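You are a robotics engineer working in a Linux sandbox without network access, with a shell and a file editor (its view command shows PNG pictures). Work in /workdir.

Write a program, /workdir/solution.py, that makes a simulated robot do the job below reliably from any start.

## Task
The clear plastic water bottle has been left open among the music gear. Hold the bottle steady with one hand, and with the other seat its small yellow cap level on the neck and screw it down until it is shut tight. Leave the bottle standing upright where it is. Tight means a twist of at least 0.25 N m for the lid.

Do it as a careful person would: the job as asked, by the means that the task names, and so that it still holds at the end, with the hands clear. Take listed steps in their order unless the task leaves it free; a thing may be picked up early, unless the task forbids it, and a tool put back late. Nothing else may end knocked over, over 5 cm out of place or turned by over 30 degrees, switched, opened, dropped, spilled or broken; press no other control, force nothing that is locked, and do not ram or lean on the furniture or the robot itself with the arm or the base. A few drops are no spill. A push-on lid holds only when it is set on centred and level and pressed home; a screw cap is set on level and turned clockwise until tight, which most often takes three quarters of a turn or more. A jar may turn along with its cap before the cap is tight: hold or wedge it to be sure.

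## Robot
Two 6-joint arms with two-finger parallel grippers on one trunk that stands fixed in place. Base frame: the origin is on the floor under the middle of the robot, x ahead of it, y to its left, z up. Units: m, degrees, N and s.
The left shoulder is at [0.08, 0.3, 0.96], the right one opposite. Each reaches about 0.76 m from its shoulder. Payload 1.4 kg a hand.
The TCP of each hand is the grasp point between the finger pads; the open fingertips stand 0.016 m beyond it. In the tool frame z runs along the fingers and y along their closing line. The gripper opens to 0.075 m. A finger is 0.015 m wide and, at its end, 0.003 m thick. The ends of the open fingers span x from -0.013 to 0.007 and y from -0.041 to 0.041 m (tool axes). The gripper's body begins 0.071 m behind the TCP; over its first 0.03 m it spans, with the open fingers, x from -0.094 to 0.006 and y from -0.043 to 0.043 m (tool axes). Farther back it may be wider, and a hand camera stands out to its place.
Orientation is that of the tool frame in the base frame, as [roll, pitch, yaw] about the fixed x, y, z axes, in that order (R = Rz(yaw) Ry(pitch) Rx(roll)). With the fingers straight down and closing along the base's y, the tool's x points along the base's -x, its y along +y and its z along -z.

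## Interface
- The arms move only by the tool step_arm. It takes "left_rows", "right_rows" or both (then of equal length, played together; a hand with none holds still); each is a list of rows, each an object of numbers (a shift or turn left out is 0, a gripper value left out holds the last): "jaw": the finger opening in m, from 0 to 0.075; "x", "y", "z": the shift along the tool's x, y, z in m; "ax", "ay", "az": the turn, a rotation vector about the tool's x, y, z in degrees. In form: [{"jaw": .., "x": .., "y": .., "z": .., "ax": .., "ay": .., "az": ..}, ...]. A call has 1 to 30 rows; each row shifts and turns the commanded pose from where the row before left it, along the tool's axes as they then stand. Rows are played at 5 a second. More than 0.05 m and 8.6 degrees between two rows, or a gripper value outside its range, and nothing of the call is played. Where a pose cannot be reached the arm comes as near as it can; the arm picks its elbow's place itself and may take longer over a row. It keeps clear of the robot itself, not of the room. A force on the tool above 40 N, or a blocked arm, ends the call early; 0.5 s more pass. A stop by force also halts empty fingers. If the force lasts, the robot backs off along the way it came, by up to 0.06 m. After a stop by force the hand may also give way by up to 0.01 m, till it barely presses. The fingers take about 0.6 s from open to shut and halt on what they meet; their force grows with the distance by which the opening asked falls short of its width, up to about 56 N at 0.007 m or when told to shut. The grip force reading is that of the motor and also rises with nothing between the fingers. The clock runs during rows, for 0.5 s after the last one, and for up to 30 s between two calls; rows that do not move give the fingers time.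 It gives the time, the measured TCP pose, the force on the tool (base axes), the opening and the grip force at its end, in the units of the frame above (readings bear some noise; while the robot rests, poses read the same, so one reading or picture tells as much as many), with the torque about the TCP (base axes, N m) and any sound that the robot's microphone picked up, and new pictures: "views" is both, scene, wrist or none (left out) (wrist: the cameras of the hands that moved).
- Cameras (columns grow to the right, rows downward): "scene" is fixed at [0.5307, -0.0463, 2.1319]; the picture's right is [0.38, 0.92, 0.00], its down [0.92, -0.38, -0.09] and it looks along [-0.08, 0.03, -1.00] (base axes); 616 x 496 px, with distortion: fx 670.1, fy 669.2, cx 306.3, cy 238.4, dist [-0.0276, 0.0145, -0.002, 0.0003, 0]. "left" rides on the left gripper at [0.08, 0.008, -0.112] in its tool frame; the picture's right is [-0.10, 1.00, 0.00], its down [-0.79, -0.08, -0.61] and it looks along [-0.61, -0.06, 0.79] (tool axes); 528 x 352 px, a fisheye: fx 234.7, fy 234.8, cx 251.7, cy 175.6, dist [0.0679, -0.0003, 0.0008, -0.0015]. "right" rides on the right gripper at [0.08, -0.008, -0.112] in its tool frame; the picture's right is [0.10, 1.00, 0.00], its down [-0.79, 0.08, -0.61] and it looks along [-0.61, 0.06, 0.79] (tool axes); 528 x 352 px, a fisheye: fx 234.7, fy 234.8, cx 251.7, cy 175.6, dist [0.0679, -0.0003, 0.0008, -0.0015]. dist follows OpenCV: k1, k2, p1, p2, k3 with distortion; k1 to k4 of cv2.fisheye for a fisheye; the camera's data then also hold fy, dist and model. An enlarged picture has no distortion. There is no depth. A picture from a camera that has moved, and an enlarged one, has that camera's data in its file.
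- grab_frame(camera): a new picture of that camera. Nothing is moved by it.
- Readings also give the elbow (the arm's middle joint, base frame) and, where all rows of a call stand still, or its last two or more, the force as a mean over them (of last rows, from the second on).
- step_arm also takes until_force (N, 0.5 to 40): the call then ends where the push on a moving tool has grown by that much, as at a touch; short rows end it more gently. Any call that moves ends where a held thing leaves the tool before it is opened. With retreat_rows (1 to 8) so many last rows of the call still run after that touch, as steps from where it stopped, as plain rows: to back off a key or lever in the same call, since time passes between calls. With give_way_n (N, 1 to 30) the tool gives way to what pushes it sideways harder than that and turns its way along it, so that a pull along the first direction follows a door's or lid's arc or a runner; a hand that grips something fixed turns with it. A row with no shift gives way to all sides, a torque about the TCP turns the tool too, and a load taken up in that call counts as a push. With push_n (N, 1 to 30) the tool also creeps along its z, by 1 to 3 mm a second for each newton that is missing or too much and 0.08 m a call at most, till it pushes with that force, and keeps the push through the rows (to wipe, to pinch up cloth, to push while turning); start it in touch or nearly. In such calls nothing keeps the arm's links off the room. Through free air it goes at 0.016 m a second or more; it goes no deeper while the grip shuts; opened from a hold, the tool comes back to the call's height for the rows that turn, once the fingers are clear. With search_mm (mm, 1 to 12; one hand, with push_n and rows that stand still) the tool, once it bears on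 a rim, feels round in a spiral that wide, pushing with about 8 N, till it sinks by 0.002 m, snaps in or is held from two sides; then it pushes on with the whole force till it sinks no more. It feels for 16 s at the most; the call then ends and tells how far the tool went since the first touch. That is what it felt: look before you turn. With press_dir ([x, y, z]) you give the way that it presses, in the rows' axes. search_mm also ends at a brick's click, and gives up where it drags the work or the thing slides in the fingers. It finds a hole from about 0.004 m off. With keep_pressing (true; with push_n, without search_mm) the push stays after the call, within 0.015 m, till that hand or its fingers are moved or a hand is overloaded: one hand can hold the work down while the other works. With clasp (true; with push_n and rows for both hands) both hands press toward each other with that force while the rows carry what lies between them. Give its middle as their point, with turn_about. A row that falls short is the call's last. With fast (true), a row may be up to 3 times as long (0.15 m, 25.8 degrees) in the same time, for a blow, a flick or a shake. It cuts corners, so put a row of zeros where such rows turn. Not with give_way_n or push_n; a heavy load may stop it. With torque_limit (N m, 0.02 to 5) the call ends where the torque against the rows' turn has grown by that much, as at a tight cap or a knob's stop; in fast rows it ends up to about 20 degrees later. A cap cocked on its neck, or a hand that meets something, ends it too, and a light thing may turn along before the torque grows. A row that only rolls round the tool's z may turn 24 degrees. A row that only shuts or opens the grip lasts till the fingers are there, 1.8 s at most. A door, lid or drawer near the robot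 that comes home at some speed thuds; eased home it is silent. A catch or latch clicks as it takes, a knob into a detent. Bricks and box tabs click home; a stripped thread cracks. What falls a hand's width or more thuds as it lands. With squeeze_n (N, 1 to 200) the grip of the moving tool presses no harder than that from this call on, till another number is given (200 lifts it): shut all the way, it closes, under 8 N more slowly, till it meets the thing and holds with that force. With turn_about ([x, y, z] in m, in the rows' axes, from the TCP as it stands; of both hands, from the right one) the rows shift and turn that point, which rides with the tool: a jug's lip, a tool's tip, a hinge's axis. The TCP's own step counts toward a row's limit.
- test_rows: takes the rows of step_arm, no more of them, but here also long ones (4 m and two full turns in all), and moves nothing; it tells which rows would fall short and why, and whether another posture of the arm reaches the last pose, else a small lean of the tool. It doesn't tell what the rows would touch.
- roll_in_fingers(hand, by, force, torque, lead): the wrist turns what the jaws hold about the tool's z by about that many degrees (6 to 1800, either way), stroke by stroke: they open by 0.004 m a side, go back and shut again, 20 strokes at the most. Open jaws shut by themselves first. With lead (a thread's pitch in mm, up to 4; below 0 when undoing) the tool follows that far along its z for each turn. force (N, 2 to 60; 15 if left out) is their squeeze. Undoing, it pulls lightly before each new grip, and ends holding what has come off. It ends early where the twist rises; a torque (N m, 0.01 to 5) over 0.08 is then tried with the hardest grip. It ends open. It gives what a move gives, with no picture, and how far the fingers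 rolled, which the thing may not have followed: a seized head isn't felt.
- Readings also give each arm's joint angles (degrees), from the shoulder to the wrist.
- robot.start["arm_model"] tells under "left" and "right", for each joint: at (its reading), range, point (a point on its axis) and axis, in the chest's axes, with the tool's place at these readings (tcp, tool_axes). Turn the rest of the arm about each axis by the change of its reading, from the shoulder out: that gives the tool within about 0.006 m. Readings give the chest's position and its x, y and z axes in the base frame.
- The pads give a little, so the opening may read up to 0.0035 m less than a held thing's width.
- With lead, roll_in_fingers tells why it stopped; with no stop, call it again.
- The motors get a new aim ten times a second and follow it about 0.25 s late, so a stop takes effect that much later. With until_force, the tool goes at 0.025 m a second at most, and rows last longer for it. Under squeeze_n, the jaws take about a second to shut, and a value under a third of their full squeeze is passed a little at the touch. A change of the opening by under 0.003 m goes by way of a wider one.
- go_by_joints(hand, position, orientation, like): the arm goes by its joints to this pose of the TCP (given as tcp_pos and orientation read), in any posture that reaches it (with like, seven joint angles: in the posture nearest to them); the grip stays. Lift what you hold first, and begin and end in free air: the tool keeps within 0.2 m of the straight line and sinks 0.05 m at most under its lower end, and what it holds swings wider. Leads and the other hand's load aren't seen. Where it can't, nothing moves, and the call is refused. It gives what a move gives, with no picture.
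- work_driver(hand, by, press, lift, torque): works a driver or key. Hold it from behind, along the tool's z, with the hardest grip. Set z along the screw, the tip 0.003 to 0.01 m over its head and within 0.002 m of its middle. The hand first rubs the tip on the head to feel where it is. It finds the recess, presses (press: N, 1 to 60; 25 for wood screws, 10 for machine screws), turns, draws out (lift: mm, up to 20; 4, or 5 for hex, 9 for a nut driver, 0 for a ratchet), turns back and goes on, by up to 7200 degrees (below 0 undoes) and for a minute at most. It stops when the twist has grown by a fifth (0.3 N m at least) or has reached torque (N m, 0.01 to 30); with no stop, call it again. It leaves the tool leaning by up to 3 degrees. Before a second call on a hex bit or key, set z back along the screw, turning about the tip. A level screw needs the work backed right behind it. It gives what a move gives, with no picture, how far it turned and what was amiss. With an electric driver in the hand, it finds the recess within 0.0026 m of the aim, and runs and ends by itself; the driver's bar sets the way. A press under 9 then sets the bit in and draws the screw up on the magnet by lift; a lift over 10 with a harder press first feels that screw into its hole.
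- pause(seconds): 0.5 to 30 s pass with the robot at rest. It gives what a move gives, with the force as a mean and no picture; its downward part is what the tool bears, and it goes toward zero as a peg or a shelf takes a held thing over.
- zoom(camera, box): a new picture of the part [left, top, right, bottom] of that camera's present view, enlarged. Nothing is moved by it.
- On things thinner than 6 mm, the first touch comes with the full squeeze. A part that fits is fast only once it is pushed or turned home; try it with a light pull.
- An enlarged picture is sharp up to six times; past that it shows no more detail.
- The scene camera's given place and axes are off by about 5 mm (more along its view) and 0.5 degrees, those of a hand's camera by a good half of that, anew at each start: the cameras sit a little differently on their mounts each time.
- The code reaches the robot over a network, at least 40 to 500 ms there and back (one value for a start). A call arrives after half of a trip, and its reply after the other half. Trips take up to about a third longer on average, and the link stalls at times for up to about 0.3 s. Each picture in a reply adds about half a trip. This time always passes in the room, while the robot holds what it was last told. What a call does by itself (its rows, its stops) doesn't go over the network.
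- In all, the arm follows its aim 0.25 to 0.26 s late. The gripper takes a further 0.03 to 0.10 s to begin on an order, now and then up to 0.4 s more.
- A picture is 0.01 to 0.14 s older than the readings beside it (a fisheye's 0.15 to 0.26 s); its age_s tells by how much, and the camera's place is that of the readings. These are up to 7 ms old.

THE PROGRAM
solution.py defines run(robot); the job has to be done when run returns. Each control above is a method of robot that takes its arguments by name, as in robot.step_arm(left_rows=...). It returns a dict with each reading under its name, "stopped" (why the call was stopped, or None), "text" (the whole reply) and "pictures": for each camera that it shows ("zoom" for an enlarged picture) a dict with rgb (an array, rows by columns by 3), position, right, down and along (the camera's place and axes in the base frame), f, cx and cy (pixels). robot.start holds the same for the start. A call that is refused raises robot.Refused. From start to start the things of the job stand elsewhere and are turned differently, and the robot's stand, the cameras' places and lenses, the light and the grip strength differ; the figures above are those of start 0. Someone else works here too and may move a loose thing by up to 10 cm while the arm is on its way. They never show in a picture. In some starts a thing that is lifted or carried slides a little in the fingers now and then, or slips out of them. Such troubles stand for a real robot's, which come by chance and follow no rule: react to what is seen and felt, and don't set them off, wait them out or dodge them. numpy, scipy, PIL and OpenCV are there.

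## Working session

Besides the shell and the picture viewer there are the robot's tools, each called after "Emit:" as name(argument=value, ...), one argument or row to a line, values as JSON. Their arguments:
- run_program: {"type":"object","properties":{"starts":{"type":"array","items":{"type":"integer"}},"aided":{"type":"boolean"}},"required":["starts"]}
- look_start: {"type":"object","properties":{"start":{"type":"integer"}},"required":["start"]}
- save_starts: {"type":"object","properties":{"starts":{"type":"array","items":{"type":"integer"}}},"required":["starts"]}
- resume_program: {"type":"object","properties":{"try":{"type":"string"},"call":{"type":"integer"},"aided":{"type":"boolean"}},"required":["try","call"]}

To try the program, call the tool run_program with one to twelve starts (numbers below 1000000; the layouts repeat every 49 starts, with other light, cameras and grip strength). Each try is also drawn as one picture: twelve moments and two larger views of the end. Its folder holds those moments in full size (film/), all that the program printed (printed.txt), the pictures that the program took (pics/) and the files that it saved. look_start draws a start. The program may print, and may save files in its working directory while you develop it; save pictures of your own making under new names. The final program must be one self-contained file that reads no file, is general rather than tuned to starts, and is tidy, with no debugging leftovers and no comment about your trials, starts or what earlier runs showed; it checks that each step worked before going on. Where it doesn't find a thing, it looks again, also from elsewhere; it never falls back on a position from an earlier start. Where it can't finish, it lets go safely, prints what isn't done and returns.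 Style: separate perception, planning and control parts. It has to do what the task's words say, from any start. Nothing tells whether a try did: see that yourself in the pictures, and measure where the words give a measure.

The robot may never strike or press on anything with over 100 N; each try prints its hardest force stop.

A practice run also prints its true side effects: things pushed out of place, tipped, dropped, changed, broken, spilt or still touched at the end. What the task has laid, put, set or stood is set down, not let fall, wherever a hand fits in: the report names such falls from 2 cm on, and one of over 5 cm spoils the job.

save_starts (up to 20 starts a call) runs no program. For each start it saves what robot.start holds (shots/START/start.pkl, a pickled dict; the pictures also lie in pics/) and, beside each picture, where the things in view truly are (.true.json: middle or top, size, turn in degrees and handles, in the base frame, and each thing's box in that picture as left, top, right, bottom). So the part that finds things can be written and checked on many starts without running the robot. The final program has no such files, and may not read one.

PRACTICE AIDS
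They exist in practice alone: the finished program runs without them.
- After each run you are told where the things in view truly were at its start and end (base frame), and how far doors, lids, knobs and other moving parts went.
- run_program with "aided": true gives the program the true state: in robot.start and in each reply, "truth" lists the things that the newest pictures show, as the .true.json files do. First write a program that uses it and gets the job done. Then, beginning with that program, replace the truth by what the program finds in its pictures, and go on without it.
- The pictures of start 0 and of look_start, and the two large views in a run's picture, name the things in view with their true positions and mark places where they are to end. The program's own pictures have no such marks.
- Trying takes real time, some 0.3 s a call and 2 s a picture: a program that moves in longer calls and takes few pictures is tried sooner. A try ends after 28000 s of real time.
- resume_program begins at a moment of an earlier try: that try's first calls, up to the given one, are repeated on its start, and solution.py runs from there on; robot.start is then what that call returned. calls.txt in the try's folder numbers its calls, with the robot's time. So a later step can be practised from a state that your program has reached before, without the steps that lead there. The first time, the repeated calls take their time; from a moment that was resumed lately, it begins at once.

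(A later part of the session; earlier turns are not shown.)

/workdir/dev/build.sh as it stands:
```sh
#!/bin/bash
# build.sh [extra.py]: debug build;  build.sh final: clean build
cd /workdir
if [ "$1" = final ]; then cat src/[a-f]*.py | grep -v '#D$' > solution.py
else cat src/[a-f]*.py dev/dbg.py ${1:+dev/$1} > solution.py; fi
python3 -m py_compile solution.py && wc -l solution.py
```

```bash
cd /workdir && cat src/d_plan.py src/e_ctrl.py
```

```text
# ---------------------------------------------------------------- planning: poses and room

TIP = np.array([0.0065, 0.0, 0.016])
TIP_OVER_RIM = 0.0028
PINCH_OPENING, LOOSE_OPENING, WIDE_OPENING = 0.044, 0.055, 0.075
HOLD_LEAN, HOLD_HEIGHT, HOLD_RUN_UP = 80.0, 0.1, 0.06
LOOK_LIFT, SLIDE_LIFT = 0.05, 0.01
TRAVEL_Z = TABLE_Z + LIP_HEIGHT + 0.07
AMPLE, ENOUGH, SCANT = 0.03, 0.012, -0.007
# Until a hand has looked for itself, the cap is taken to lie this much nearer than the fixed camera has it.
DOUBT = np.array([-0.005, 0.0, 0.0])
HANDS_APART, FAIR_STROKE, LONGEST_STROKE = 62.0, 25.0, 70.0
PICK_LEANS, TURN_LEANS = (45.0, 50.0, 54.0), (54.0, 50.0, 58.0, 62.0)
BANKS, SHORTS = (-8.0, 0.0, 8.0), (-0.001, 0.0015, 0.004)
# Posts for the left hand, as x, y, inward azimuth and lean; the right hand's are their mirror images.
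LOOKOUTS = ((0.36, 0.25, 45, 40), (0.47, 0.28, 65, 45), (0.32, 0.14, 20, 28), (0.5, 0.2, 20, 32))


def other(hand):
    return HANDS[1 - HANDS.index(hand)]


def side_of(hand):
    return 1 if hand == "left" else -1


def natural_azimuth(hand, place):
    return azimuth_of(place - BASES[hand])


def lookout_pose(hand, post):
    """Poses high over the desk and out of the other arm's way; the first is also the hand's place of rest."""
    x, y, azimuth, lean = LOOKOUTS[post]
    return Pose(np.array([x, side_of(hand) * y, TRAVEL_Z + 0.04]), tool_axes(-side_of(hand) * azimuth, lean))


def within_reach(hand, pose):
    """The pose, drawn toward the shoulder as far as is needed."""
    inward = -heading(natural_azimuth(hand, pose.p))
    poses = [pose.moved(back * inward) for back in np.arange(0.0, 0.15, 0.01)]
    return next((pose for pose in poses if slack(hand, pose) >= ENOUGH), pose)


def waiting_pose(hand, foot, lean):
    """Beside the bottle and over it, out of the way of the hand that comes to hold it."""
    azimuth = natural_azimuth(hand, foot)
    place = foot + 0.09 * heading(azimuth + 90 * side_of(hand))
    return within_reach(hand, Pose(np.append(place[:2], TRAVEL_Z), tool_axes(azimuth, lean)))


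@dataclass
class Pinch:
    """A way to pinch the cap by its flanks. A bank tips the hand sideways; a short pinch ends before the cap's axis."""
    hand: str
    azimuth: float
    lean: float
    bank: float = 0.0
    short: float = SHORTS[0]

    def pose(self, cap, lift=0.0):
        ahead = heading(self.azimuth)
        R = cap.R @ turn(np.radians(self.bank) * ahead) @ tool_axes(self.azimuth, self.lean)
        return Pose(cap.point((lift + TIP_OVER_RIM) * UP - self.short * ahead) - R @ TIP, R)


def between_pads(cap, tool):
    """The cap's pose as the pads allow it: free to tip about their closing line, which becomes its y axis, and no more."""
    y = tool.R[:, 1]
    z = unit(cap.axis - (cap.axis @ y) * y)
    return Pose(cap.point(CAP.height * UP) - CAP.height * z, np.column_stack([np.cross(y, z), y, z]))


def placing(tool, grasp, goal):
    """The pose nearest in bearing to the tool's that brings the cap, held as it is, to the goal's place and axis."""
    R = turn_between(tool.R @ grasp.axis, goal.axis) @ tool.R
    return Pose(goal.p - R @ grasp.p, R)


def hold_pose(bottle, azimuth, back=0.0, lift=0.0):
    """The tool's pose for holding the bottle by its label, or behind and above that."""
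    return bottle @ Pose((HOLD_HEIGHT + lift) * UP + (0.002 - back) * heading(azimuth), tool_axes(azimuth, HOLD_LEAN))


def hand_balls():
    """Balls that cover a hand that is open for the cap: rows of x, y, z and radius in the tool frame."""
    side = PINCH_OPENING / 2
    half = [(0.0, side, 0.012, 0.004), (0.0, side, -0.012, 0.008), (-0.02, side, -0.012, 0.008)]
    half += [(x, side + 0.008, -0.038, 0.010) for x in (-0.003, -0.02, -0.04)]
    half += [(x, side + 0.018, -0.062, 0.012) for x in (-0.006, -0.025, -0.044, -0.06)]
    half += [(x, 0.03, -0.086, 0.015) for x in (-0.008, -0.03, -0.055, -0.08)]
    middle = [(-0.044, 0.0, -0.12, 0.035), (-0.044, 0.0, -0.166, 0.04), (-0.1, 0.0, -0.166, 0.035),
              (0.03, 0.0, -0.12, 0.022), (0.082, 0.0, -0.115, 0.028)]
    return np.array(half + middle + [(x, -y, z, r) for x, y, z, r in half])


HAND_BALLS = hand_balls()


def bottle_room(hand, pose, foot):
    """The least distance between the bottle and a pinching hand with its forearm."""
    balls = np.column_stack([pose.point(HAND_BALLS[:, :3]), HAND_BALLS[:, 3]])
    joints = joints_for(hand, pose)
    if joints is not None:
        elbow, wrist, _ = arm_chain(hand, joints)
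        balls = np.vstack([balls, np.column_stack([np.linspace(elbow, wrist, 9), np.full(9, 0.038)])])
    out, up = np.hypot(*(balls[:, :2] - foot[:2]).T), balls[:, 2] - foot[2]
    gaps = [np.hypot(np.maximum(out - radius, 0), np.maximum(up - height, 0))
            for radius, height in ((BOTTLE_RADIUS, 0.15), (0.026, 0.175), (0.018, LIP_HEIGHT))]
    return float(np.min(np.min(gaps, axis=0) - balls[:, 3]))


# ---------------------------------------------------------------- planning: choices

def best_of(choices, worth):
    """The worth of the best choice, and that choice."""
    return max(((worth(choice), choice) for choice in choices), key=lambda pair: pair[0], default=(-1.0, None))


def azimuths(hand, place, step):
    return natural_azimuth(hand, place) + np.arange(-60, 61, step)


def plan_hold(hand, foot):
    """The azimuth from which this hand takes the bottle, well to its own side."""
    natural, bottle = natural_azimuth(hand, foot), upright(foot)

    def worth(azimuth):
        poses = [hold_pose(bottle, azimuth, back) for back in (0.0, HOLD_RUN_UP)]
        return min(*(slack(hand, pose) for pose in poses), AMPLE) - 0.0001 * abs(side_of(hand) * (natural - azimuth) - 20)

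    return best_of(natural - side_of(hand) * np.arange(0, 51, 5), worth)


def longest_stroke(hand, tool, neck, hold_azimuth, least):
    """How far a tool pose can be swung clockwise round the neck with the least slack given, and from which pose on."""
    def swung(azimuth):
        return tool.spun(neck, azimuth - azimuth_of(tool.axis))

    free = [azimuth for azimuth in azimuths(hand, neck.p, 2.5)
            if side_of(hand) * (hold_azimuth - azimuth) >= HANDS_APART and slack(hand, swung(azimuth)) >= least]
    free.sort(key=lambda azimuth: abs(azimuth - natural_azimuth(hand, neck.p)))
    free = free[:int(LONGEST_STROKE / 2.5) + 1]
    return (max(free) - min(free), swung(max(free))) if free else (-1.0, None)


def plan_stroke(hand, tools, neck, hold_azimuth):
    """The longest stroke with any of these tool poses; the arm is stretched no farther than a fair stroke needs."""
    for least in (0.018, 0.012, 0.006, 0.0):
        angle, start = max((longest_stroke(hand, tool, neck, hold_azimuth, least) for tool in tools), key=lambda pair: pair[0])
        if angle >= FAIR_STROKE:
            break
    return angle, start


def capping_margin(hand, lean, foot):
    """How well this hand can put a cap on the bottle while the other one holds it."""
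    over_neck = Pinch(hand, natural_azimuth(hand, foot), lean).pose(upright(foot), LIP_HEIGHT + 0.012)
    return min(slack(hand, over_neck), plan_hold(other(hand), foot)[0] + ENOUGH)


def spots_round(place):
    return [place + far * heading(azimuth) for far in (0.035, 0.06, 0.085, 0.11, 0.135) for azimuth in range(0, 360, 15)]


@dataclass
class Desk:
    """The places of the cap and the bottle, and how the readings of each hand shift and tilt the cap, as far as is known."""
    cap: np.ndarray
    foot: np.ndarray
    errors: dict

    @cached_property
    def able(self):
        """The hands and leans that can cap the bottle: for each hand those that do so with ease, or else the best one."""
        ways = {(hand, lean): capping_margin(hand, lean, self.foot) for hand in HANDS for lean in PICK_LEANS}
        least = max(min(max(ways.values()), 1.5 * ENOUGH), -0.003)
        return [(hand, lean) for (hand, lean), worth in ways.items()
                if worth >= least and (worth >= AMPLE or worth == max(ways[hand, each] for each in PICK_LEANS))]

    def margin(self, pinch, place):
        """What a pinch has to spare in reach and in room beside the bottle. Less reach will do: it is checked on the way."""
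        reach = slack(pinch.hand, pinch.pose(self.errors.get(pinch.hand, upright(DOUBT)).moved(place)))
        if reach < -0.001:
            return -1.0
        return min(3 * reach, reach + 0.008, bottle_room(pinch.hand, pinch.pose(upright(place)), self.foot))

    def best_pinch(self, pinches, place):
        """The margin of the best pinch, and that pinch. Banked and short ones hold less well, so they must gain more."""
        def worth(pinch):
            sideways = abs(pinch.azimuth - natural_azimuth(pinch.hand, place))
            flaws = 0.00002 * sideways + 0.0001 * abs(pinch.lean - 53) + 0.0003 * abs(pinch.bank) + 1.2 * pinch.short
            margin = self.margin(pinch, place)
            return min(margin, 2.5 * margin, ENOUGH if pinch.bank else AMPLE) - flaws

        best = max(pinches, key=worth, default=None)
        return (-1.0 if best is None else self.margin(best, place)), best

    def plan_pick(self, place, step=2.5):
        """The best full and level pinch by a hand that can go on to cap the bottle."""
        pinches = [Pinch(hand, azimuth, lean) for hand, lean in self.able for azimuth in azimuths(hand, place, step)]
        return self.best_pinch(pinches, place)

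    def plan_shift(self):
        """The best pinch of any kind, by either hand, that holds the cap well enough to shift it."""
        kinds = product(HANDS, BANKS, SHORTS)
        return self.best_pinch([Pinch(hand, azimuth, 54.5, bank, short) for hand, bank, short in kinds
                                for azimuth in azimuths(hand, self.cap, 2.5)], self.cap)

    def plan_spot(self, pinch, is_clear):
        """A clear spot to which this pinch can shift the cap, and where a good pinch is easy; or None."""
        here = self.margin(pinch, self.cap)

        def worth(spot):
            way = np.linspace(self.cap, spot, 9)[1:]
            if not is_clear(way):
                return -1.0
            margins = [self.margin(pinch, place) for place in way]
            if min(margins) < min(here - 0.002, ENOUGH) or margins[-1] < min(here + 0.004, ENOUGH):
                return -1.0
            return min(self.plan_pick(spot, 10)[0], 0.026) - 0.03 * np.linalg.norm(spot - self.cap)

        worth_there, spot = best_of(spots_round(self.cap), worth)
        return spot if worth_there > SCANT else None

    def plan_return(self, pinch, is_clear):
        """A spot for the held cap: the place that it came from unless that leaves the hand too little room."""
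        def worth(spot):
            return min(self.margin(pinch, spot), ENOUGH) - 0.03 * np.linalg.norm(spot - self.cap)

        return best_of([self.cap, *(spot for spot in spots_round(self.cap) if is_clear(spot[None]))], worth)[1]

    def plan_approach(self, pinch, place):
        """A pose at travelling height and one just over the place; the line between them keeps off the bottle."""
        ahead, aside = heading(pinch.azimuth), heading(pinch.azimuth + 90)

        def nearby(pose, backs, sides):
            return [pose.moved(side * aside - back * ahead) for back in backs for side in sides]

        def worth(pose, origin, way):
            reach = min(slack(pinch.hand, pose), 0.02) + 0.02
            room = min(bottle_room(pinch.hand, step, self.foot) for step in way)
            return min(reach, room, 0.04) - 0.05 * np.hypot(*(pose.p - origin.p)[:2])

        over = pinch.pose(upright(place), LOOK_LIFT)
        _, low = best_of(nearby(over, (0.0, 0.012, 0.025), np.linspace(-0.03, 0.03, 7)), lambda pose: worth(pose, over, [pose]))
        above = low.moved((TRAVEL_Z - low.p[2]) * UP)
        _, high = best_of(nearby(above, (0.0, 0.03, 0.06, 0.09, 0.12), np.linspace(-0.06, 0.06, 5)),
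                          lambda pose: worth(pose, above, line(low, pose, 0.04, 90)))
        return high, low


# ---------------------------------------------------------------- control: one arm

# How far, in degrees, each joint trails its command through friction, and how far it hangs from it by its load.
JOINT_PLAY = np.array([0.21, 0.83, 0.5, 0.45, 0.28, 0.26])
JOINT_SAG = np.array([0.0, 0.0, -0.2, 0.0, 0.0, 0.0])
# How near, in degrees, the swing and the wrist's pitch must be to count as aimed; the other joints take no part in that.
JOINT_FINE = np.array([0.045, np.inf, np.inf, 0.15, np.inf, np.inf])
SHOULDER = np.eye(6)[1]
# The most that the elbow may turn, in degrees, for each metre of a row's stride.
ELBOW_PACE = 250.0


class Trouble(Exception):
    """A step did not work."""


class Link:
    """The robot's controls, and its newest readings."""

    def __init__(self, robot):
        self.robot, self.start, self.readings = robot, robot.start, dict(robot.start)

    def call(self, control, **arguments):
        try:
            reply = getattr(self.robot, control)(**arguments)
        except self.robot.Refused as refusal:
            raise Trouble(f"{control} was refused: {refusal}") from refusal
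        self.readings.update(reply)
        return reply


class Arm:
    """One arm: its readings, the pose and the opening that it was last told, its moves, and the way by which it came in."""

    def __init__(self, link, hand):
        self.link, self.hand = link, hand
        self.aim, self.jaw = self.pose, self.gap
        self.way_in = []
        self.at_rest = True

    def reading(self, name):
        return np.array(self.link.readings[f"{self.hand}_{name}"], float)

    @property
    def pose(self):
        return Pose(self.reading("tcp_pos"), Rotation.from_euler("xyz", self.reading("orientation"), degrees=True).as_matrix())

    @property
    def gap(self):
        return float(self.reading("finger_gap"))

    def play(self, poses, jaw=None, **options):
        """Play one row for each pose. The robot rounds each row, so the next one starts from the rounded result."""
        for first in range(0, len(poses), 30):
            rows, last = [], self.aim
            for pose in poses[first:first + 30]:
                step = last.inverse() @ pose
                shift, swing = np.round(step.p, 4), np.round(np.degrees(rotvec_of(step.R)), 2)
                rows.append(dict(zip(("x", "y", "z", "ax", "ay", "az"), map(float, (*shift, *swing)))))
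                last = last @ Pose(shift, turn(np.radians(swing)))
            if jaw is not None:
                rows[0]["jaw"] = self.jaw = float(jaw)
            reply = self.link.call("step_arm", **{self.hand + "_rows": rows}, **options)
            self.aim, self.at_rest = last, False
            if reply["stopped"] or "out of reach" in reply["text"]:
                self.anchor()
            if reply["stopped"]:
                raise Trouble(reply["stopped"])

    def rest(self):
        """Wait until the arm has stopped swinging."""
        for _ in range(6):
            if not self.at_rest:
                before = self.pose
                self.link.call("pause", seconds=0.5)
                self.at_rest = self.pose.gap_to(before)[0] < 0.0005
                say('rest', self.pose.p - before.p)  #D

    def anchor(self):
        """Rows are relative to a command that cannot be read, so make it known: tell the arm the pose that it is in."""
        self.rest()
        self.aim, self.at_rest = self.pose, False
        with suppress(Trouble):
            self.link.call("go_by_joints", hand=self.hand, position=self.reading("tcp_pos").tolist(),
                           orientation=self.reading("orientation").tolist(), like=self.reading("joint angles").tolist())
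        say('anchored', self.pose.p - self.aim.p)  #D

    def trace(self, path, jaw=None, press=0.0):
        """Lead the reading along a path: each joint is told to run ahead by the play that its friction gives it."""
        before, told = joints_for(self.hand, self.pose), joints_for(self.hand, self.aim)
        lead = np.zeros(6) if before is None or told is None else np.clip(told - before - JOINT_SAG, -JOINT_PLAY, JOINT_PLAY)
        aims = [self.aim]
        for pose in path:
            joints = joints_for(self.hand, pose)
            if joints is not None and before is not None:
                lead = np.clip(lead + 3.0 * (joints - before), -JOINT_PLAY, JOINT_PLAY)
                pose = arm_chain(self.hand, joints + lead + JOINT_SAG)[2]
            aims += line(aims[-1], pose.moved(-press * UP), 0.045, 8.0)
            before = joints
        was = self.pose  #D
        self.play(aims[1:] + aims[-1:], jaw)
        leads(self, was, path, press)  #D

    def move(self, target, stride=0.03, jaw=None, press=0.0):
        """Go straight by this stride, or by a shorter one where the elbow is near its stretch and would have to race."""
        path = [self.pose, *line(self.pose, target, stride / 4, 2.0)]
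        bends = [0.0 if joints is None else joints[2] for joints in (joints_for(self.hand, pose) for pose in path)]
        efforts = [max(distance / stride, angle / 7.0, abs(bend) / (ELBOW_PACE * stride))
                   for (distance, angle), bend in zip(map(Pose.gap_to, path, path[1:]), np.diff(bends))]
        run = np.append(0.0, np.cumsum(efforts))
        shares = np.interp(np.linspace(0.0, run[-1], int(run[-1]) + 2)[1:], run, np.linspace(0.0, 1.0, len(run)))
        self.trace([path[0].toward(target, share) for share in shares], jaw, press)

    def enter(self, target, stride=0.03, jaw=None):
        """Move, and note where from."""
        self.way_in.append(self.pose)
        self.move(target, stride, jaw)

    def leave(self):
        """Go back by the noted poses."""
        while self.way_in:
            self.move(self.way_in[-1], 0.012 if self.pose.gap_to(self.way_in[-1])[0] < 0.07 else 0.025)
            self.way_in.pop()

    def grip(self, squeeze, dip=0.0):
        """Shut the fingers, with the command brought back to the reading so that a nudge does not set the joints sliding.
        A dip of the shoulder's command, in degrees, keeps the hand from riding up."""
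        joints = joints_for(self.hand, self.pose)
        aim = self.pose if joints is None else arm_chain(self.hand, joints + JOINT_SAG + dip * SHOULDER)[2]
        self.play(line(self.aim, aim, 0.005, 2.0))
        self.play([aim], 0.0, squeeze_n=squeeze)

    def release(self, opening):
        """If the fingers are shut, stop pushing and open them well clear of what they hold."""
        if self.jaw == 0.0:
            self.move(self.pose)
            self.play([self.aim], min(max(opening, self.gap + 0.012), WIDE_OPENING))

    def settle(self, target, across, height):
        """Creep until the reading lies on the target, within these distances and a degree. The joints move in jumps, so
        each try allows a little more."""
        wanted = joints_for(self.hand, target)
        for ease in np.linspace(1.0, 2.4, 12):
            miss = target.p - self.pose.p
            now, told = joints_for(self.hand, self.pose), joints_for(self.hand, self.aim)
            there = max(np.hypot(*miss[:2]) / across, abs(miss[2]) / height, self.pose.gap_to(target)[1]) < ease
            there or say('settle', -miss)  #D
            if there or wanted is None or now is None or told is None:
                return
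            error = wanted - now
            way = np.sign(error)
            play = np.maximum(0.7 * JOINT_PLAY - way * (told - now), 0) * (np.abs(error) > 0.25 * JOINT_PLAY)
            lead = np.clip(told - now + way * play, -1.5 * JOINT_PLAY, 1.5 * JOINT_PLAY)
            aim = arm_chain(self.hand, now + lead + 0.7 * error)[2]
            self.play(line(self.aim, aim, 0.01, 5.0) + [aim])

    def land(self, point, goal, beyond):
        """Set a point of the tool down on the goal and press on so far beyond it. Joints that slip together stray
        sideways, so the swing and the wrist's pitch take aim first, and then the shoulder sinks alone."""
        def turns(depth=0.0):
            joints = joints_for(self.hand, self.pose)
            if joints is None:
                raise Trouble("the arm is at its full stretch")
            return joints, turns_to(self.hand, joints, point, goal - depth * UP)

        joints, first = turns()
        aimed, lead = joints + JOINT_SAG + first * np.isfinite(JOINT_FINE), np.zeros(6)
        for _ in range(20):
            left = turns()[1]
            way = np.sign(left) * (np.abs(left) > JOINT_FINE)
            lead = way * np.clip(way * lead + 0.2 * JOINT_PLAY, 0.25 * JOINT_PLAY, 2.4 * JOINT_PLAY)
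            aim = arm_chain(self.hand, aimed + lead)[2]
            self.play(line(self.aim, aim, 0.004, 2.0) + [aim])
            say('aiming %.2f %.2f %.2f' % tuple(left[[0, 1, 3]]))  #D
            if not way.any():
                break
        sinking = np.linspace(0.2, 1.0, 16) * (turns(beyond)[1][1] + JOINT_PLAY[1])
        self.play([arm_chain(self.hand, aimed + angle * SHOULDER)[2] for angle in sinking])


# ---------------------------------------------------------------- control: the cameras

class Camera:
    """The fixed camera, or the one that rides on an arm."""

    def __init__(self, link, name, arm=None):
        self.link, self.name, self.arm = link, name, arm
        self.first_view = View(link.start["pictures"][name])
        self.first_pose = arm.pose if arm else None
        self.mount_error, self.mount_support = np.zeros(3), 0.0

    def offset(self):
        return -self.arm.pose.R @ self.mount_error if self.arm else 0.0

    def hold_still(self):
        """A picture is older than the readings that give the camera's place, so it may not be taken on the move."""
        if self.arm:
            self.arm.rest()

    def wide(self, shift=0.0):
        self.hold_still()
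        return View(self.link.call("grab_frame", camera=self.name)["pictures"][self.name], self.offset() + shift)

    def close_up(self, point, radius):
        """An enlarged picture of a ball round the point, or None if that is out of view."""
        self.hold_still()
        view = self.first_view
        if self.arm:
            point = self.first_pose.point(self.arm.pose.inverse().point(point) + self.mount_error)
        pixel = view.project(point)
        if (point - view.eye) @ view.axes[2] < 0.03 or not view.shows(pixel, 0):
            return None
        half = np.clip(radius * view.scale(point), view.size[0] / 12, view.size[1] / 2 - 1)
        pixel = np.clip(pixel, half, view.size - 1 - half)
        box = [int(round(value)) for value in (*(pixel - half), *(pixel + half))]
        return View(self.link.call("zoom", camera=self.name, box=box)["pictures"]["zoom"], self.offset())

    def calibrate(self):
        """Learn from the fingers how far the camera sits off its stated place."""
        self.hold_still()
        tool = self.arm.pose
        fit = fit_outline(self.close_up(tool.p, 0.055), partial(finger_outline, gap=self.arm.gap), tool, 0.0, 0.012, 0.01, 0.3)
        if fit.support > self.mount_support:
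            self.mount_error, self.mount_support = self.mount_error + tool.inverse().point(fit.pose.p), fit.support

    def measure(self, outline, prior, height, radius, reach, tilt, least=FAIR_SUPPORT):
        """The pose of a thing near the hand, or None."""
        view = self.close_up(prior.point(height * UP), radius + reach)
        return None if view is None else found(view, outline, prior, height, reach, tilt, least)

    def sight(self, mark, prior, reach=0.012):
        """From afar: the fit of the cap or the bottle if it stands at about this pose, else None."""
        if mark is not CAP and self.arm:
            mark, reach = LABEL, reach + 0.015
        middle = prior.point(mark.height * UP)
        view = self.close_up(middle, max(0.05, mark.width / 2 + reach))
        if view is None:
            return None
        depth, errors = (0.12 * np.linalg.norm(middle - view.eye), (0.05, 0.025)) if self.arm else (0.04, (0.009, 0.03))
        fit = fit_outline(view, mark.outline, prior, mark.height, reach, depth, 4.0)
        fit.foot = at_height(view, fit.pose.point(mark.height * UP), TABLE_Z + mark.height, *errors) - mark.height * UP
        say('sight', self.name, mark.outline.__name__, fit.support, prior.p, fit.pose.p, fit.foot)  #D
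        return fit if fit.support >= FAIR_SUPPORT else None

    def search(self, mark, not_at=None):
        """From afar: the best fit of the cap or the bottle anywhere on the desk but in line with a given point."""
        view = None if self.arm else self.close_up(np.array([np.mean(SEARCH_X), 0.0, TABLE_Z + 0.15]), 0.25)
        view, fits = view or self.wide(), []
        for spot in yellow_spots(view, mark, 5):
            if not_at is None or np.linalg.norm(np.cross(unit(spot - view.eye), not_at - view.eye)) > 0.012:
                fits += filter(None, [self.sight(mark, upright(spot - mark.height * UP))])
                if fits and fits[-1].support > SURE_SUPPORT:
                    break
        return max(fits, key=lambda fit: fit.support, default=None)
```

```bash
cd /workdir && cat src/b_percep.py src/c_kin.py
```

```text
# ---------------------------------------------------------------- perception: pictures

class View:
    """A picture with its camera."""

    def __init__(self, picture, offset=0.0):
        self.rgb = picture["rgb"].astype(np.float32)
        self.eye = np.array(picture["position"], float) + offset
        self.axes = np.array([picture["right"], picture["down"], picture["along"]], float)
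        self.focal = np.array([picture["f"], picture.get("fy", picture["f"])])
        self.middle = np.array([picture["cx"], picture["cy"]])
        self.dist = picture.get("dist")
        self.fisheye = picture.get("model") == "fisheye"
        self.size = np.array(self.rgb.shape[1::-1])

    def project(self, points):
        x, y, z = np.moveaxis((np.asarray(points) - self.eye) @ self.axes.T, -1, 0)
        if self.fisheye:
            r = np.maximum(np.hypot(x, y), 1e-9)
            t = np.minimum(np.arctan2(r, z), 1.5)
            gain = t * np.polyval([*self.dist[::-1], 1.0], t * t) / r
            x, y = x * gain, y * gain
        else:
            x, y = x / np.maximum(z, 1e-3), y / np.maximum(z, 1e-3)
            if self.dist is not None:
                k1, k2, p1, p2, k3 = self.dist
                r2 = np.minimum(x * x + y * y, 3.0)
                gain = np.polyval([k3, k2, k1, 1.0], r2)
                x, y = (x * gain + 2 * p1 * x * y + p2 * (r2 + 2 * x * x),
                        y * gain + 2 * p2 * x * y + p1 * (r2 + 2 * y * y))
        return np.stack([x, y], -1) * self.focal + self.middle

    def shows(self, pixels, border=2):
        return np.all((pixels >= border) & (pixels <= self.size - 1 - border), axis=-1)

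    def scale(self, point):
        """Pixels per metre across the line of sight at this point."""
        across = unit(np.cross(point - self.eye, self.axes[1]))
        return np.linalg.norm(self.project(point + 1e-3 * across) - self.project(point)) / 1e-3

    @cached_property
    def smooth(self):
        return cv2.GaussianBlur(self.rgb, (0, 0), 1.0 if self.dist is None else 0.6)

    @cached_property
    def hues(self):
        """How yellow, how green and how bright each pixel is, on a logarithmic scale."""
        red, green, blue = np.moveaxis(np.log(self.smooth + 4.0), -1, 0)
        bright = np.log(self.smooth.mean(axis=2) + 6.0)
        return np.dstack([1.5 * green - blue - 0.5 * red, green - red, bright])


def sample(image, pixels):
    """Values of an image between its pixels; the pixels come as rows by columns by 2."""
    pixels = np.asarray(pixels, np.float32)
    return cv2.remap(image, pixels[..., 0], pixels[..., 1], cv2.INTER_LINEAR, borderMode=cv2.BORDER_REPLICATE)


# ---------------------------------------------------------------- perception: outlines of the things

# How much an edge is told by the end of yellow, of green, of brightness, and by a step in brightness either way.
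YELLOW, GREEN, DARK = (3.3, 0.0, 0.0, 0.0), (0.0, 6.0, 0.0, 0.0), (0.0, 0.0, -2.0, 0.0)
SHADE, YELLOW_OR_SHADE, FAINT_YELLOW = (0.0, 0.0, 0.0, 2.0), (3.3, 0.0, 0.0, 1.5), (5.0, 0.0, 0.0, 0.0)


@dataclass
class Edge:
    """Points of an outline in its thing's frame, with their outward normals in the picture."""
    points: np.ndarray
    normals: np.ndarray
    colour: tuple
    width: float

    def part(self, chosen, colour):
        return Edge(self.points[chosen], self.normals[chosen], colour, self.width)


def arc(view, pose, radius, height, half_angle, count):
    """Points on a circle round the thing's axis, centred on the side that faces the camera."""
    eye = pose.inverse().point(view.eye)
    angles = np.arctan2(eye[1], eye[0]) + np.radians(np.linspace(-half_angle, half_angle, count))
    return np.column_stack([radius * np.cos(angles), radius * np.sin(angles), np.full(count, height)])


def edge_along(view, pose, points, outward, colour, width):
    pixels = view.project(pose.point(points))
    normals = unit(np.gradient(pixels, axis=0)[:, ::-1] * [1, -1])
    side = np.sum(normals * (view.project(pose.point(points + 1e-3 * outward)) - pixels))
    return Edge(points, normals * np.sign(side), colour, width)


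def silhouette(view, pose, profile, count, colour, width):
    """The outline of a convex thing that is given by the radii and heights of its profile."""
    points = np.vstack([arc(view, pose, r, h, 178, 90) for r, h in profile])
    pixels = view.project(pose.point(points))
    hull = cv2.convexHull(pixels.astype(np.float32), returnPoints=False)[:, 0]
    hull = np.append(hull, hull[0])
    run = np.append(0, np.cumsum(np.linalg.norm(np.diff(pixels[hull], axis=0), axis=1)))
    stations = (np.arange(count) + 0.5) * run[-1] / count

    def at(values, where):
        return np.column_stack([np.interp(where % run[-1], run, column) for column in values[hull].T])

    step = 0.004 * run[-1]
    normals = unit(at(pixels, stations + step) - at(pixels, stations - step))[:, ::-1] * [1, -1]
    side = np.sum(normals * (at(pixels, stations) - pixels.mean(axis=0)))
    return Edge(at(points, stations), normals * np.sign(side), colour, width)


def cap_outline(view, pose):
    """The cap seen from above."""
    steep = unit(pose.inverse().point(view.eye))[2] > 0.5
    return [silhouette(view, pose, CAP_PROFILE, 120, YELLOW if steep else YELLOW_OR_SHADE, 0.003)]


def cap_side_outline(view, pose):
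    """The cap seen from the side: its rim, its flanks and its near top edge, since the top then mirrors the room."""
    whole = silhouette(view, pose, CAP_PROFILE, 130, YELLOW_OR_SHADE, 0.0012)
    top = arc(view, pose, CAP_PROFILE[-1][0], CAP_HEIGHT + 0.0002, 60, 40)
    return [whole.part(whole.points[:, 2] < CAP_HEIGHT - 0.0015, YELLOW_OR_SHADE),
            edge_along(view, pose, top, UP, YELLOW_OR_SHADE, 0.0012)]


def ring_outline(view, pose):
    """The yellow ring below the bottle's thread, seen from above or from the side."""
    whole = silhouette(view, pose, ((RING_RADIUS, RING_LOW), (RING_RADIUS, RING_HIGH - 0.0003)), 130, YELLOW, 0.0015)
    sight = unit(pose.inverse().point(view.eye) - RING_HIGH * UP)
    if sight[2] > 0.8:
        return [whole]
    facing = whole.points[:, :2] @ unit(sight[:2]) / RING_RADIUS
    clear = (facing > -0.35) & ((whole.points[:, 2] < RING_HIGH - 0.0005) | (facing < 0.1))
    top = arc(view, pose, RING_RADIUS - 0.0006 * (sight[2] > 0), RING_HIGH - 0.00015, 60, 24)
    edges = [whole.part(clear & (facing < 0.35), YELLOW_OR_SHADE), whole.part(clear & (facing >= 0.35), FAINT_YELLOW),
             edge_along(view, pose, top, UP, FAINT_YELLOW, 0.0015)]
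    return [edge for edge in edges if len(edge.points)]


def label_outline(view, pose):
    """The label's green borders and its flanks."""
    edges = [edge_along(view, pose, arc(view, pose, LABEL_RADIUS, height, 72, 36), outward, GREEN, 0.0014)
             for height, outward in ((LABEL_HIGH, UP), (LABEL_LOW, -UP))]
    reach = np.linalg.norm(pose.inverse().point(view.eye)[:2])
    for flank in arc(view, pose, LABEL_RADIUS, 0.0, np.degrees(np.arccos(min(LABEL_RADIUS / reach, 1.0))), 2):
        points = flank + np.outer(np.linspace(LABEL_LOW + 0.001, LABEL_HIGH - 0.001, 24), UP)
        edges.append(edge_along(view, pose, points, unit(flank), SHADE, 0.0014))
    return edges


def bottle_outline(view, pose):
    """The label and the ring, seen from below the ring."""
    top = arc(view, pose, RING_RADIUS, RING_HIGH, 80, 36)
    return [*label_outline(view, pose), edge_along(view, pose, top, UP, YELLOW, 0.0015)]


def finger_outline(view, pose, gap):
    """The two dark fingers as the hand's own camera sees them."""
    edges = []
    for side in (1, -1):
        corners = (FINGER_CORNERS + [0.0, gap / 2, 0.0]) * [1, side, 1]
        for a, b, count in zip(corners, corners[1:], (15, 18, 3, 6, 9, 12)):
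            points = np.linspace(a, b, count + 2)[1:-1]
            outward = unit(points.mean(axis=0) - corners[1:6].mean(axis=0))
            edges.append(edge_along(view, pose, points, outward, DARK, 0.0012))
    return edges


# ---------------------------------------------------------------- perception: fitting an outline

# The share of an outline that must lie on clear edges: for a fit to count, for a near cap, and to need no second opinion.
FAIR_SUPPORT, CAP_SUPPORT, SURE_SUPPORT = 0.45, 0.55, 0.7


@dataclass
class Fit:
    pose: Pose
    support: float
    foot: np.ndarray = None


def contrast(view, edge, pixels, normals, step):
    """How clearly the edge's colour ends at each pixel, as a share of a clear edge."""
    drop = sample(view.hues, pixels - step * normals) - sample(view.hues, pixels + step * normals)
    return drop @ np.array(edge.colour[:3], np.float32) + edge.colour[3] * np.abs(drop[..., 2])


def slide(view, outline, pose, pivot, reach):
    """Try the outline at places across the line of sight; return the best score and its pose."""
    centre = pose.point(pivot)
    sight = unit(centre - view.eye)
    across = unit(np.cross(sight, view.axes[1]))
    edges = outline(view, pose)
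    pitch = max(0.7 * min(edge.width for edge in edges), reach / 28)
    steps = np.arange(-reach, reach + pitch, pitch)
    shifts = np.stack(np.meshgrid(steps, steps), -1).reshape(-1, 2) @ np.array([across, np.cross(sight, across)])
    scores = 0.0
    for edge in edges:
        pixels = view.project(pose.point(edge.points[::3]) + shifts[:, None])
        clear = contrast(view, edge, pixels, edge.normals[::3], max(0.6 * edge.width, 0.8 * pitch) * view.scale(centre))
        scores = scores + (np.tanh(clear) * view.shows(pixels)).sum(axis=1)
    return scores.max(), pose.moved(shifts[scores.argmax()])


def find_edges(view, edge, pixels, reach, fine):
    """Where the edge lies along each normal, in pixels, and how clear it is."""
    steps = np.arange(-reach, reach + 0.25, 0.5)
    line = pixels[:, None] + steps[None, :, None] * edge.normals[:, None]
    normals = edge.normals[:, None]
    clear = contrast(view, edge, line, normals, 2.0 if view.dist is None else 1.0)
    response = np.maximum(clear, 0)
    if fine:
        change = np.linalg.norm(sample(view.smooth, line - normals) - sample(view.smooth, line + normals), axis=-1)
        response = change * np.minimum(response, 0.3)
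    response = ndimage.gaussian_filter1d(response, 1.0, axis=1)
    peak = np.clip((response * np.exp(-0.4 * (steps / reach) ** 2)).argmax(axis=1), 1, len(steps) - 2)
    rows = np.arange(len(peak))
    low, mid, high = (response[rows, peak + k] for k in (-1, 0, 1))
    offset = steps[peak] + 0.5 * np.clip((high - low) / np.maximum(2 * (2 * mid - low - high), 1e-9), -1, 1)
    return offset, np.clip(clear[rows, peak] * 2.0, 0, 1) * view.shows(pixels, 4)


def nudged(pose, pivot, step):
    """The pose shifted by step[:3] and tilted about its pivot by step[3:]."""
    R = pose.R @ turn([step[3], step[4], 0.0])
    return Pose(pose.point(pivot) + step[:3] - R @ pivot, R)


def refine(view, outline, pose, pivot, spread, tilt, prior=None):
    """Pull the outline onto the picture's edges, holding it near the prior by spread (m) and tilt (degrees)."""
    prior = pose if prior is None else prior
    stiffness = 1.0 / np.append(np.broadcast_to(spread, 3), np.radians(np.broadcast_to(tilt, 2)))
    scale = view.scale(pose.point(pivot))
    least = 3.0 if view.dist is None else 2.0
    for stage, reach in enumerate((0.002, 0.0015, 0.001, 0.0006, 0.0004, 0.0003, 0.0003)):
        reach = max(reach * scale, least)
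        edges = outline(view, pose)
        points = np.vstack([edge.points for edge in edges])
        normals = np.vstack([edge.normals for edge in edges])
        pixels = view.project(pose.point(points))
        found = [find_edges(view, edge, view.project(pose.point(edge.points)), reach, stage > 3) for edge in edges]
        offsets, clear = (np.concatenate(part) for part in zip(*found))
        slopes = np.column_stack([np.sum((view.project(nudged(pose, pivot, 1e-4 * d).point(points)) - pixels) * normals, 1)
                                  for d in np.eye(5)]) / 1e-4
        back = np.append(prior.point(pivot) - pose.point(pivot), (pose.R.T @ np.cross(pose.axis, prior.axis))[:2])
        step = np.zeros(5)
        for width in np.geomspace(reach, max(reach / 4, 0.7), 5):
            weights = clear / (1 + ((offsets - slopes @ step) / width) ** 2) ** 2 / (2 * width) ** 2
            step = np.linalg.solve(slopes.T @ (weights[:, None] * slopes) + np.diag(stiffness ** 2),
                                   slopes.T @ (weights * offsets) + stiffness ** 2 * back)
        pose = nudged(pose, pivot, step)
    return Fit(pose, float(np.mean(clear * (np.abs(offsets - slopes @ step) < max(0.00025 * scale, 1.2)))))


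def trial_tilts(tilt, extent):
    """Tilts in radians that cover a range of so many degrees, the finer the larger the thing."""
    count = 0 if tilt < 2 else max(1, round(np.radians(tilt) * extent / 0.0035))
    return np.arange(-count, count + 1) * np.radians(tilt) / (count + 0.5)


def fit_outline(view, outline, prior, height, reach, depth, tilt):
    """Find a thing within reach (m) across the view, depth (m) along it and tilt (degrees) of its prior pose."""
    pivot = height * UP
    sight = unit(prior.point(pivot) - view.eye)
    stride = 0.04 * np.linalg.norm(prior.point(pivot) - view.eye)
    depths = np.linspace(-depth, depth, 2 * int(np.ceil(depth / stride)) + 1)
    extent = max(np.linalg.norm(edge.points - pivot, axis=1).max() for edge in outline(view, prior))
    tilts = product(*(trial_tilts(part, extent) for part in np.broadcast_to(tilt, 2)))
    trials = [slide(view, outline, nudged(prior, pivot, np.append(d * sight, t)), pivot, reach) for t in tilts for d in depths]
    trials.sort(key=lambda trial: -trial[0])
    fits = [refine(view, outline, pose, pivot, max(reach, depth), tilt, prior) for _, pose in trials[:6]]
    return max(fits, key=lambda fit: fit.support)


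def found(view, outline, prior, height, reach, tilt, least):
    """The pose of a thing near the camera if the picture shows it clearly enough, else None."""
    fit = fit_outline(view, outline, prior, height, reach, 0.75 * reach, tilt)
    if fit.support < SURE_SUPPORT:
        again = fit_outline(view, outline, fit.pose, height, 0.008, 0.008, np.multiply(tilt, 1.3))
        if again.support > fit.support + 0.05 and angle_between(again.pose.axis, prior.axis) < 2 * np.max(tilt):
            fit = again
    say('fit', outline.__name__, fit.support, fit.pose.p, fit.pose.p - prior.p, np.radians(fit.pose.axis[:2] * 3.283))  #D
    return upright(fit.pose.p, fit.pose.axis) if fit.support >= least else None


# ---------------------------------------------------------------- perception: searching a wide picture

@dataclass(frozen=True)
class Mark:
    """A part of a thing to know it by: its outline, the height of its middle over the desk, and a bound on its width."""
    outline: object
    height: float
    width: float


CAP, LABEL = Mark(cap_outline, 0.0065, 0.05), Mark(label_outline, 0.09, 0.09)
RING, CAPPED_RING = Mark(ring_outline, 0.2, 0.018), Mark(ring_outline, 0.2, 0.05)


def yellow_spots(view, mark, count):
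    """Places at the mark's height where the view shows something like it, clearest first."""
    pitch = 0.0015
    x, y = np.meshgrid(np.arange(*SEARCH_X, pitch), np.arange(*SEARCH_Y, pitch), indexing="ij")
    places = np.stack([x, y, np.full_like(x, TABLE_Z + mark.height)], -1)
    pixels = view.project(places)
    seen = view.shows(pixels)
    if not seen.any():
        return places[seen]
    yellow = sample(view.hues, pixels)[..., 0] * seen
    disc = cv2.getStructuringElement(cv2.MORPH_ELLIPSE, (int(mark.width / pitch) | 1,) * 2)
    ground = np.maximum(cv2.morphologyEx(yellow, cv2.MORPH_OPEN, disc), np.percentile(yellow[seen], 80))
    score = ndimage.gaussian_filter(np.clip(yellow - ground - 0.05, 0, 0.7), 0.012 / pitch)
    peaks = (score == ndimage.maximum_filter(score, 21)) & (score > 0.001)
    return places[peaks][np.argsort(-score[peaks])[:count]]


def at_height(view, point, z, across, along):
    """Move a seen point to its known height, by the shares that errors across and along the sight may have in it."""
    sight = unit(point - view.eye)
    way = across ** 2 * UP + (along ** 2 - across ** 2) * sight[2] * sight
    return point + way * (z - point[2]) / way[2]


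def bare_desk(view, cap, foot):
    """A test whether the view shows bare desk along a way, judged by the desk's colour round the cap."""
    def discs(places, radii):
        return np.vstack([places + r * heading(azimuth) for r in radii for azimuth in range(0, 360, 30)])

    def colours(points):
        heights = np.linspace(0.0, LIP_HEIGHT, 9)[:, None, None]
        sights = points + (view.eye - points) * heights / (view.eye[2] - TABLE_Z)
        in_sight = np.linalg.norm((sights - foot)[..., :2], axis=-1).min(axis=0) > BOTTLE_RADIUS + 0.012
        pixels = view.project(points[in_sight & (np.linalg.norm(points - cap, axis=1) > 2 * CAP_RADIUS)])
        return sample(view.hues, pixels[None])[0] if len(pixels) > 20 and view.shows(pixels).mean() > 0.7 else None

    def is_clear(way):
        seen = colours(np.vstack([discs(way, (0.012,)), discs(way[-1:], (0.024, 0.036))]))
        return desk is not None and seen is not None and np.any(np.abs(seen - desk) > [0.13, 0.12, 0.8], axis=1).mean() < 0.05

    around = colours(discs(cap[None], (0.04, 0.055, 0.07)))
    desk = None if around is None else np.median(around, axis=0)
    return is_clear

# ---------------------------------------------------------------- planning: the arm's model

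BASES = {"left": np.array([0.06, 0.3, 0.96]), "right": np.array([0.06, -0.3, 0.96])}
SHOULDER_OUT, UPPER_ARM, FOREARM, WRIST_LINK = 0.02, 0.264, 0.2523, 0.0739
WRIST_TO_TCP = np.array([0.044, 0.0, 0.1663])
# The joints, in degrees: swing, shoulder, elbow bend, wrist pitch, wrist yaw, roll.
JOINT_LOW = np.array([-140.0, -85.0, 0.0, -70.0, -85.0, -115.0])
JOINT_HIGH = np.array([140.0, 115.0, 158.0, 99.0, 85.0, 115.0])


def arm_chain(hand, joints):
    """The places of the elbow and of the wrist's pitch joint, and the tool's pose."""
    swing, shoulder, elbow, pitch, yaw, roll = np.radians(joints)
    out = heading(joints[0])
    angles = np.cumsum([shoulder, elbow, pitch])
    links = np.array([UPPER_ARM, FOREARM, WRIST_LINK])[:, None] * (np.outer(np.sin(angles), out) + np.outer(np.cos(angles), UP))
    places = BASES[hand] + SHOULDER_OUT * out + np.cumsum(links, axis=0)
    R = turn(swing * UP) @ Rotation.from_euler("YXZ", [angles[2], yaw, roll]).as_matrix()
    return places[0], places[1], Pose(places[2] + R @ WRIST_TO_TCP, R)


def joints_for(hand, pose):
    """The joint angles for a tool pose, or None if it lies beyond the arm's length."""
    wrist = pose.p - pose.R @ WRIST_TO_TCP - BASES[hand]
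    swing = np.arctan2(wrist[1], wrist[0])
    c, s = np.cos(swing), np.sin(swing)
    R = np.array([[c, s, 0], [-s, c, 0], [0, 0, 1]]) @ pose.R
    slope = np.arctan2(R[0, 2], R[2, 2]) % (2 * np.pi)
    out = np.hypot(*wrist[:2]) - SHOULDER_OUT - WRIST_LINK * np.sin(slope)
    up = wrist[2] - WRIST_LINK * np.cos(slope)
    cosine = (out ** 2 + up ** 2 - UPPER_ARM ** 2 - FOREARM ** 2) / (2 * UPPER_ARM * FOREARM)
    if abs(cosine) > 1:
        return None
    elbow = np.arccos(cosine)
    shoulder = np.arctan2(out, up) - np.arctan2(FOREARM * np.sin(elbow), UPPER_ARM + FOREARM * cosine)
    return np.degrees([swing, shoulder, elbow, slope - shoulder - elbow, -np.arcsin(R[1, 2]), np.arctan2(R[1, 0], R[1, 1])])


def turns_to(hand, joints, point, goal):
    """The small turns of the swing, the shoulder and the wrist's pitch that bring a point of the tool to the goal."""
    steps, place = np.eye(6)[[0, 1, 3]], arm_chain(hand, joints)[2].point(point)
    slopes = np.column_stack([arm_chain(hand, joints + step)[2].point(point) - place for step in steps])
    return np.linalg.solve(slopes, goal - place) @ steps


def slack(hand, pose):
    """How far, in m, a tool pose lies inside what the arm can do; below 0 it lies outside."""
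    joints = joints_for(hand, pose)
    if joints is None:
        return -0.05
    to_stretch = (UPPER_ARM + FOREARM) * (1 - np.cos(np.radians(joints[2]) / 2))
    to_stops = np.delete(np.append(joints - JOINT_LOW, JOINT_HIGH - joints), 2).min()
    return float(min(to_stretch - 0.003, 0.003 * to_stops))
```

```bash
cd /workdir && cat dev/dbg.py && cat dev/sum.sh && dev/build.sh
```

```text
import pickle,sys
np.set_printoptions(precision=1,suppress=True,linewidth=200)
LOG=[]; LINES=[]; NOW={'truth':{}, 'clock':0,'n':0,'said':''}; STOP_AT_TROUBLE=False
def fmt(a,n=1): return '['+' '.join('%.*f'%(n,x) for x in np.ravel(a))+']'
def out(s): LINES.append('%3d %5.1f %s'%(NOW['n'],NOW['clock'],s))
def tr():
    return ' | '+' '.join('%s%s y%.0f t%d'%(k[0],fmt(np.array(t['centre'])*1e3,0),t['yaw'],t['tilt']) for k,t in NOW['truth'].items())
def say(*a,true=False):
    out(' '.join(fmt(x*1e3) if isinstance(x,np.ndarray) else '%.3f'%x if isinstance(x,float) else 'Pinch(%s az%.0f l%.0f b%.0f s%.0f)'%(x.hand,x.azimuth,x.lean,x.bank,x.short*1e3) if isinstance(x,Pinch) else str(x) for x in a)+(tr() if true else ''))
def rep(A,tag,T=None):
    j=joints_for(A.hand,A.pose)
    out('%-9s %s p%s e%s %s F%s T%s g%.1f el%.0f'%(tag,A.hand[0],fmt(A.pose.p*1e3),fmt((A.pose.p-A.aim.p)*1e3),'miss%s %.1f'%(fmt((A.pose.p-T.p)*1e3),A.pose.gap_to(T)[1]) if T else '',fmt(A.reading('contact_force'),0),fmt(A.reading('torque'),2),A.gap*1e3,-1 if j is None else j[2]))
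def turned(job,angle):
    A=job.capper; r=A.link.readings; h=job.holder.hand
    out('  turn %.0f T%s F%s g%.1f H%s'%(angle,fmt(A.reading('torque'),2),fmt(r[A.hand+'_contact_force'],0),A.gap*1e3,fmt(r[h+'_torque'],2)))
LEADS=[]
def leads(A,was,path,press):
    js=[joints_for(A.hand,x) for x in ([was]+list(path))[-2:]+[A.aim,A.pose,was]]
    if all(j is not None for j in js): LEADS.append((NOW['n'],A.hand,press,len(path),*js,A.reading('contact_force'),A.reading('torque')))
SNAPS={}
def enc(x):
    if isinstance(x,Pose): return 'Pose(np.array(%r),np.array(%r))'%(x.p.tolist(),x.R.tolist())
    if isinstance(x,np.ndarray): return 'np.array(%r)'%x.tolist()
    if isinstance(x,Pinch): return 'Pinch(%r,%r,%r,%r,%r)'%(x.hand,float(x.azimuth),float(x.lean),float(x.bank),float(x.short))
    if isinstance(x,dict): return '{'+','.join('%r:%s'%(k,enc(v)) for k,v in x.items())+'}'
    if isinstance(x,(list,tuple)): return '['+','.join(map(enc,x))+']'
    return repr(x.item() if isinstance(x,np.generic) else x)
def snap(job):
    SNAPS[NOW['n']]=enc({'job':{k:v for k,v in vars(job).items() if k not in('arms','cameras','scene','watch')},'arms':{h:{k:getattr(a,k) for k in('aim','jaw','way_in')} for h,a in job.arms.items()},'mount':{h:c.mount_error for h,c in job.cameras.items()}})
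    out('SNAP')
def restore(robot,S):
    pics={n:robot.grab_frame(camera=n)['pictures'][n] for n in('scene','left','right')}
    robot.start={**robot.pause(seconds=.5),'pictures':pics}
    job=Job(robot); vars(job).update(S['job'])
    for h in HANDS: vars(job.arms[h]).update(S['arms'][h]); job.cameras[h].mount_error=S['mount'][h]
    return job
class Spy:
    def __init__(s,r): s._r=r; s.start=r.start; s.Refused=r.Refused; s.note(r.start,'start')
    def note(s,r,name):
        NOW['clock']=r.get('clock',NOW['clock'])
        for t in r.get('truth',[]):
            if t['name'] in('lid','water bottle'):
                old=NOW['truth'].get(t['name'])
                if old and np.linalg.norm(np.subtract(old['centre'],t['centre']))>.012 and t['centre'][2]<.87: out('TRUTH %s %s -> %s tilt %s'%(t['name'],old['centre'],t['centre'],t['tilt']))
                NOW['truth'][t['name']]=t
        if r.get('pictures'):
            LOG.append((str(NOW['n']),{'pictures':{k:{**p,'rgb':cv2.imencode('.png',np.ascontiguousarray(p['rgb']))[1]} for k,p in r['pictures'].items()},'truth':r.get('truth')}))
        if r.get('stopped'): out('STOPPED '+r['stopped'][:200])
        for l in r.get('text','').split('\n'):
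            if any(w in l.lower() for w in('sound','thud','crack','click','short','near as')): out('TEXT '+l[:200])
    def __getattr__(s,name):
        def call(**k):
            r=getattr(s._r,name)(**k); NOW['n']+=1; s.note(r,name); return r
        return call
_run=run; _print=print
def print(*a): out('PRINT '+' '.join(map(str,a))); _print(*a)
def run(robot):
    try: _run(Spy(robot))
    finally:
        open('trace.txt','w').write('\n'.join(LINES)+'\n'); pickle.dump(SNAPS,open('snaps.pkl','wb')); pickle.dump(LEADS,open('leads.pkl','wb')); pickle.dump(LOG,open('log.pkl','wb')); _print('calls',NOW['n'],'clock',NOW['clock'])
#!/bin/bash
# sum.sh RUN [starts...]
cd /workdir; r=$1; shift
for d in $( [ $# -gt 0 ] && for s in "$@"; do echo runs/${r}_start$s; done || ls -d runs/${r}_start*); do echo "== $d"
grep -h ' plan \|shift\|PRINT\|TEXT\|STOP' $d/trace.txt | cut -c1-170
grep -h TRUTH $d/trace.txt | grep -v 'lid.*0\.7[6-9][0-9]*\] tilt [0-9]$\|lid.*0\.8[0-9]*\] tilt [0-9]$'
echo -n "  min support: "; for o in cap_outline ring_outline cap_side_outline bottle_outline; do echo -n "$o $(grep -h " fit $o" $d/trace.txt | awk '{print $5}' | sort -n | head -1) "; done
echo " lineups $(grep -c 'line up' $d/trace.txt) presses $(grep -c ' seated' $d/trace.txt) settles $(grep -c ' settle ' $d/trace.txt)"
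echo -n "  twist: "; grep '  turn' $d/trace.txt | tail -8 | sed 's/.*turn \([0-9]*\) T\[[^ ]* [^ ]* \([^]]*\)\].*/\1:\2/' | tr '\n' ' '; echo "n=$(grep -c '  turn' $d/trace.txt)"; grep ' neck ' $d/trace.txt | tail -1
done
1569 solution.py
```

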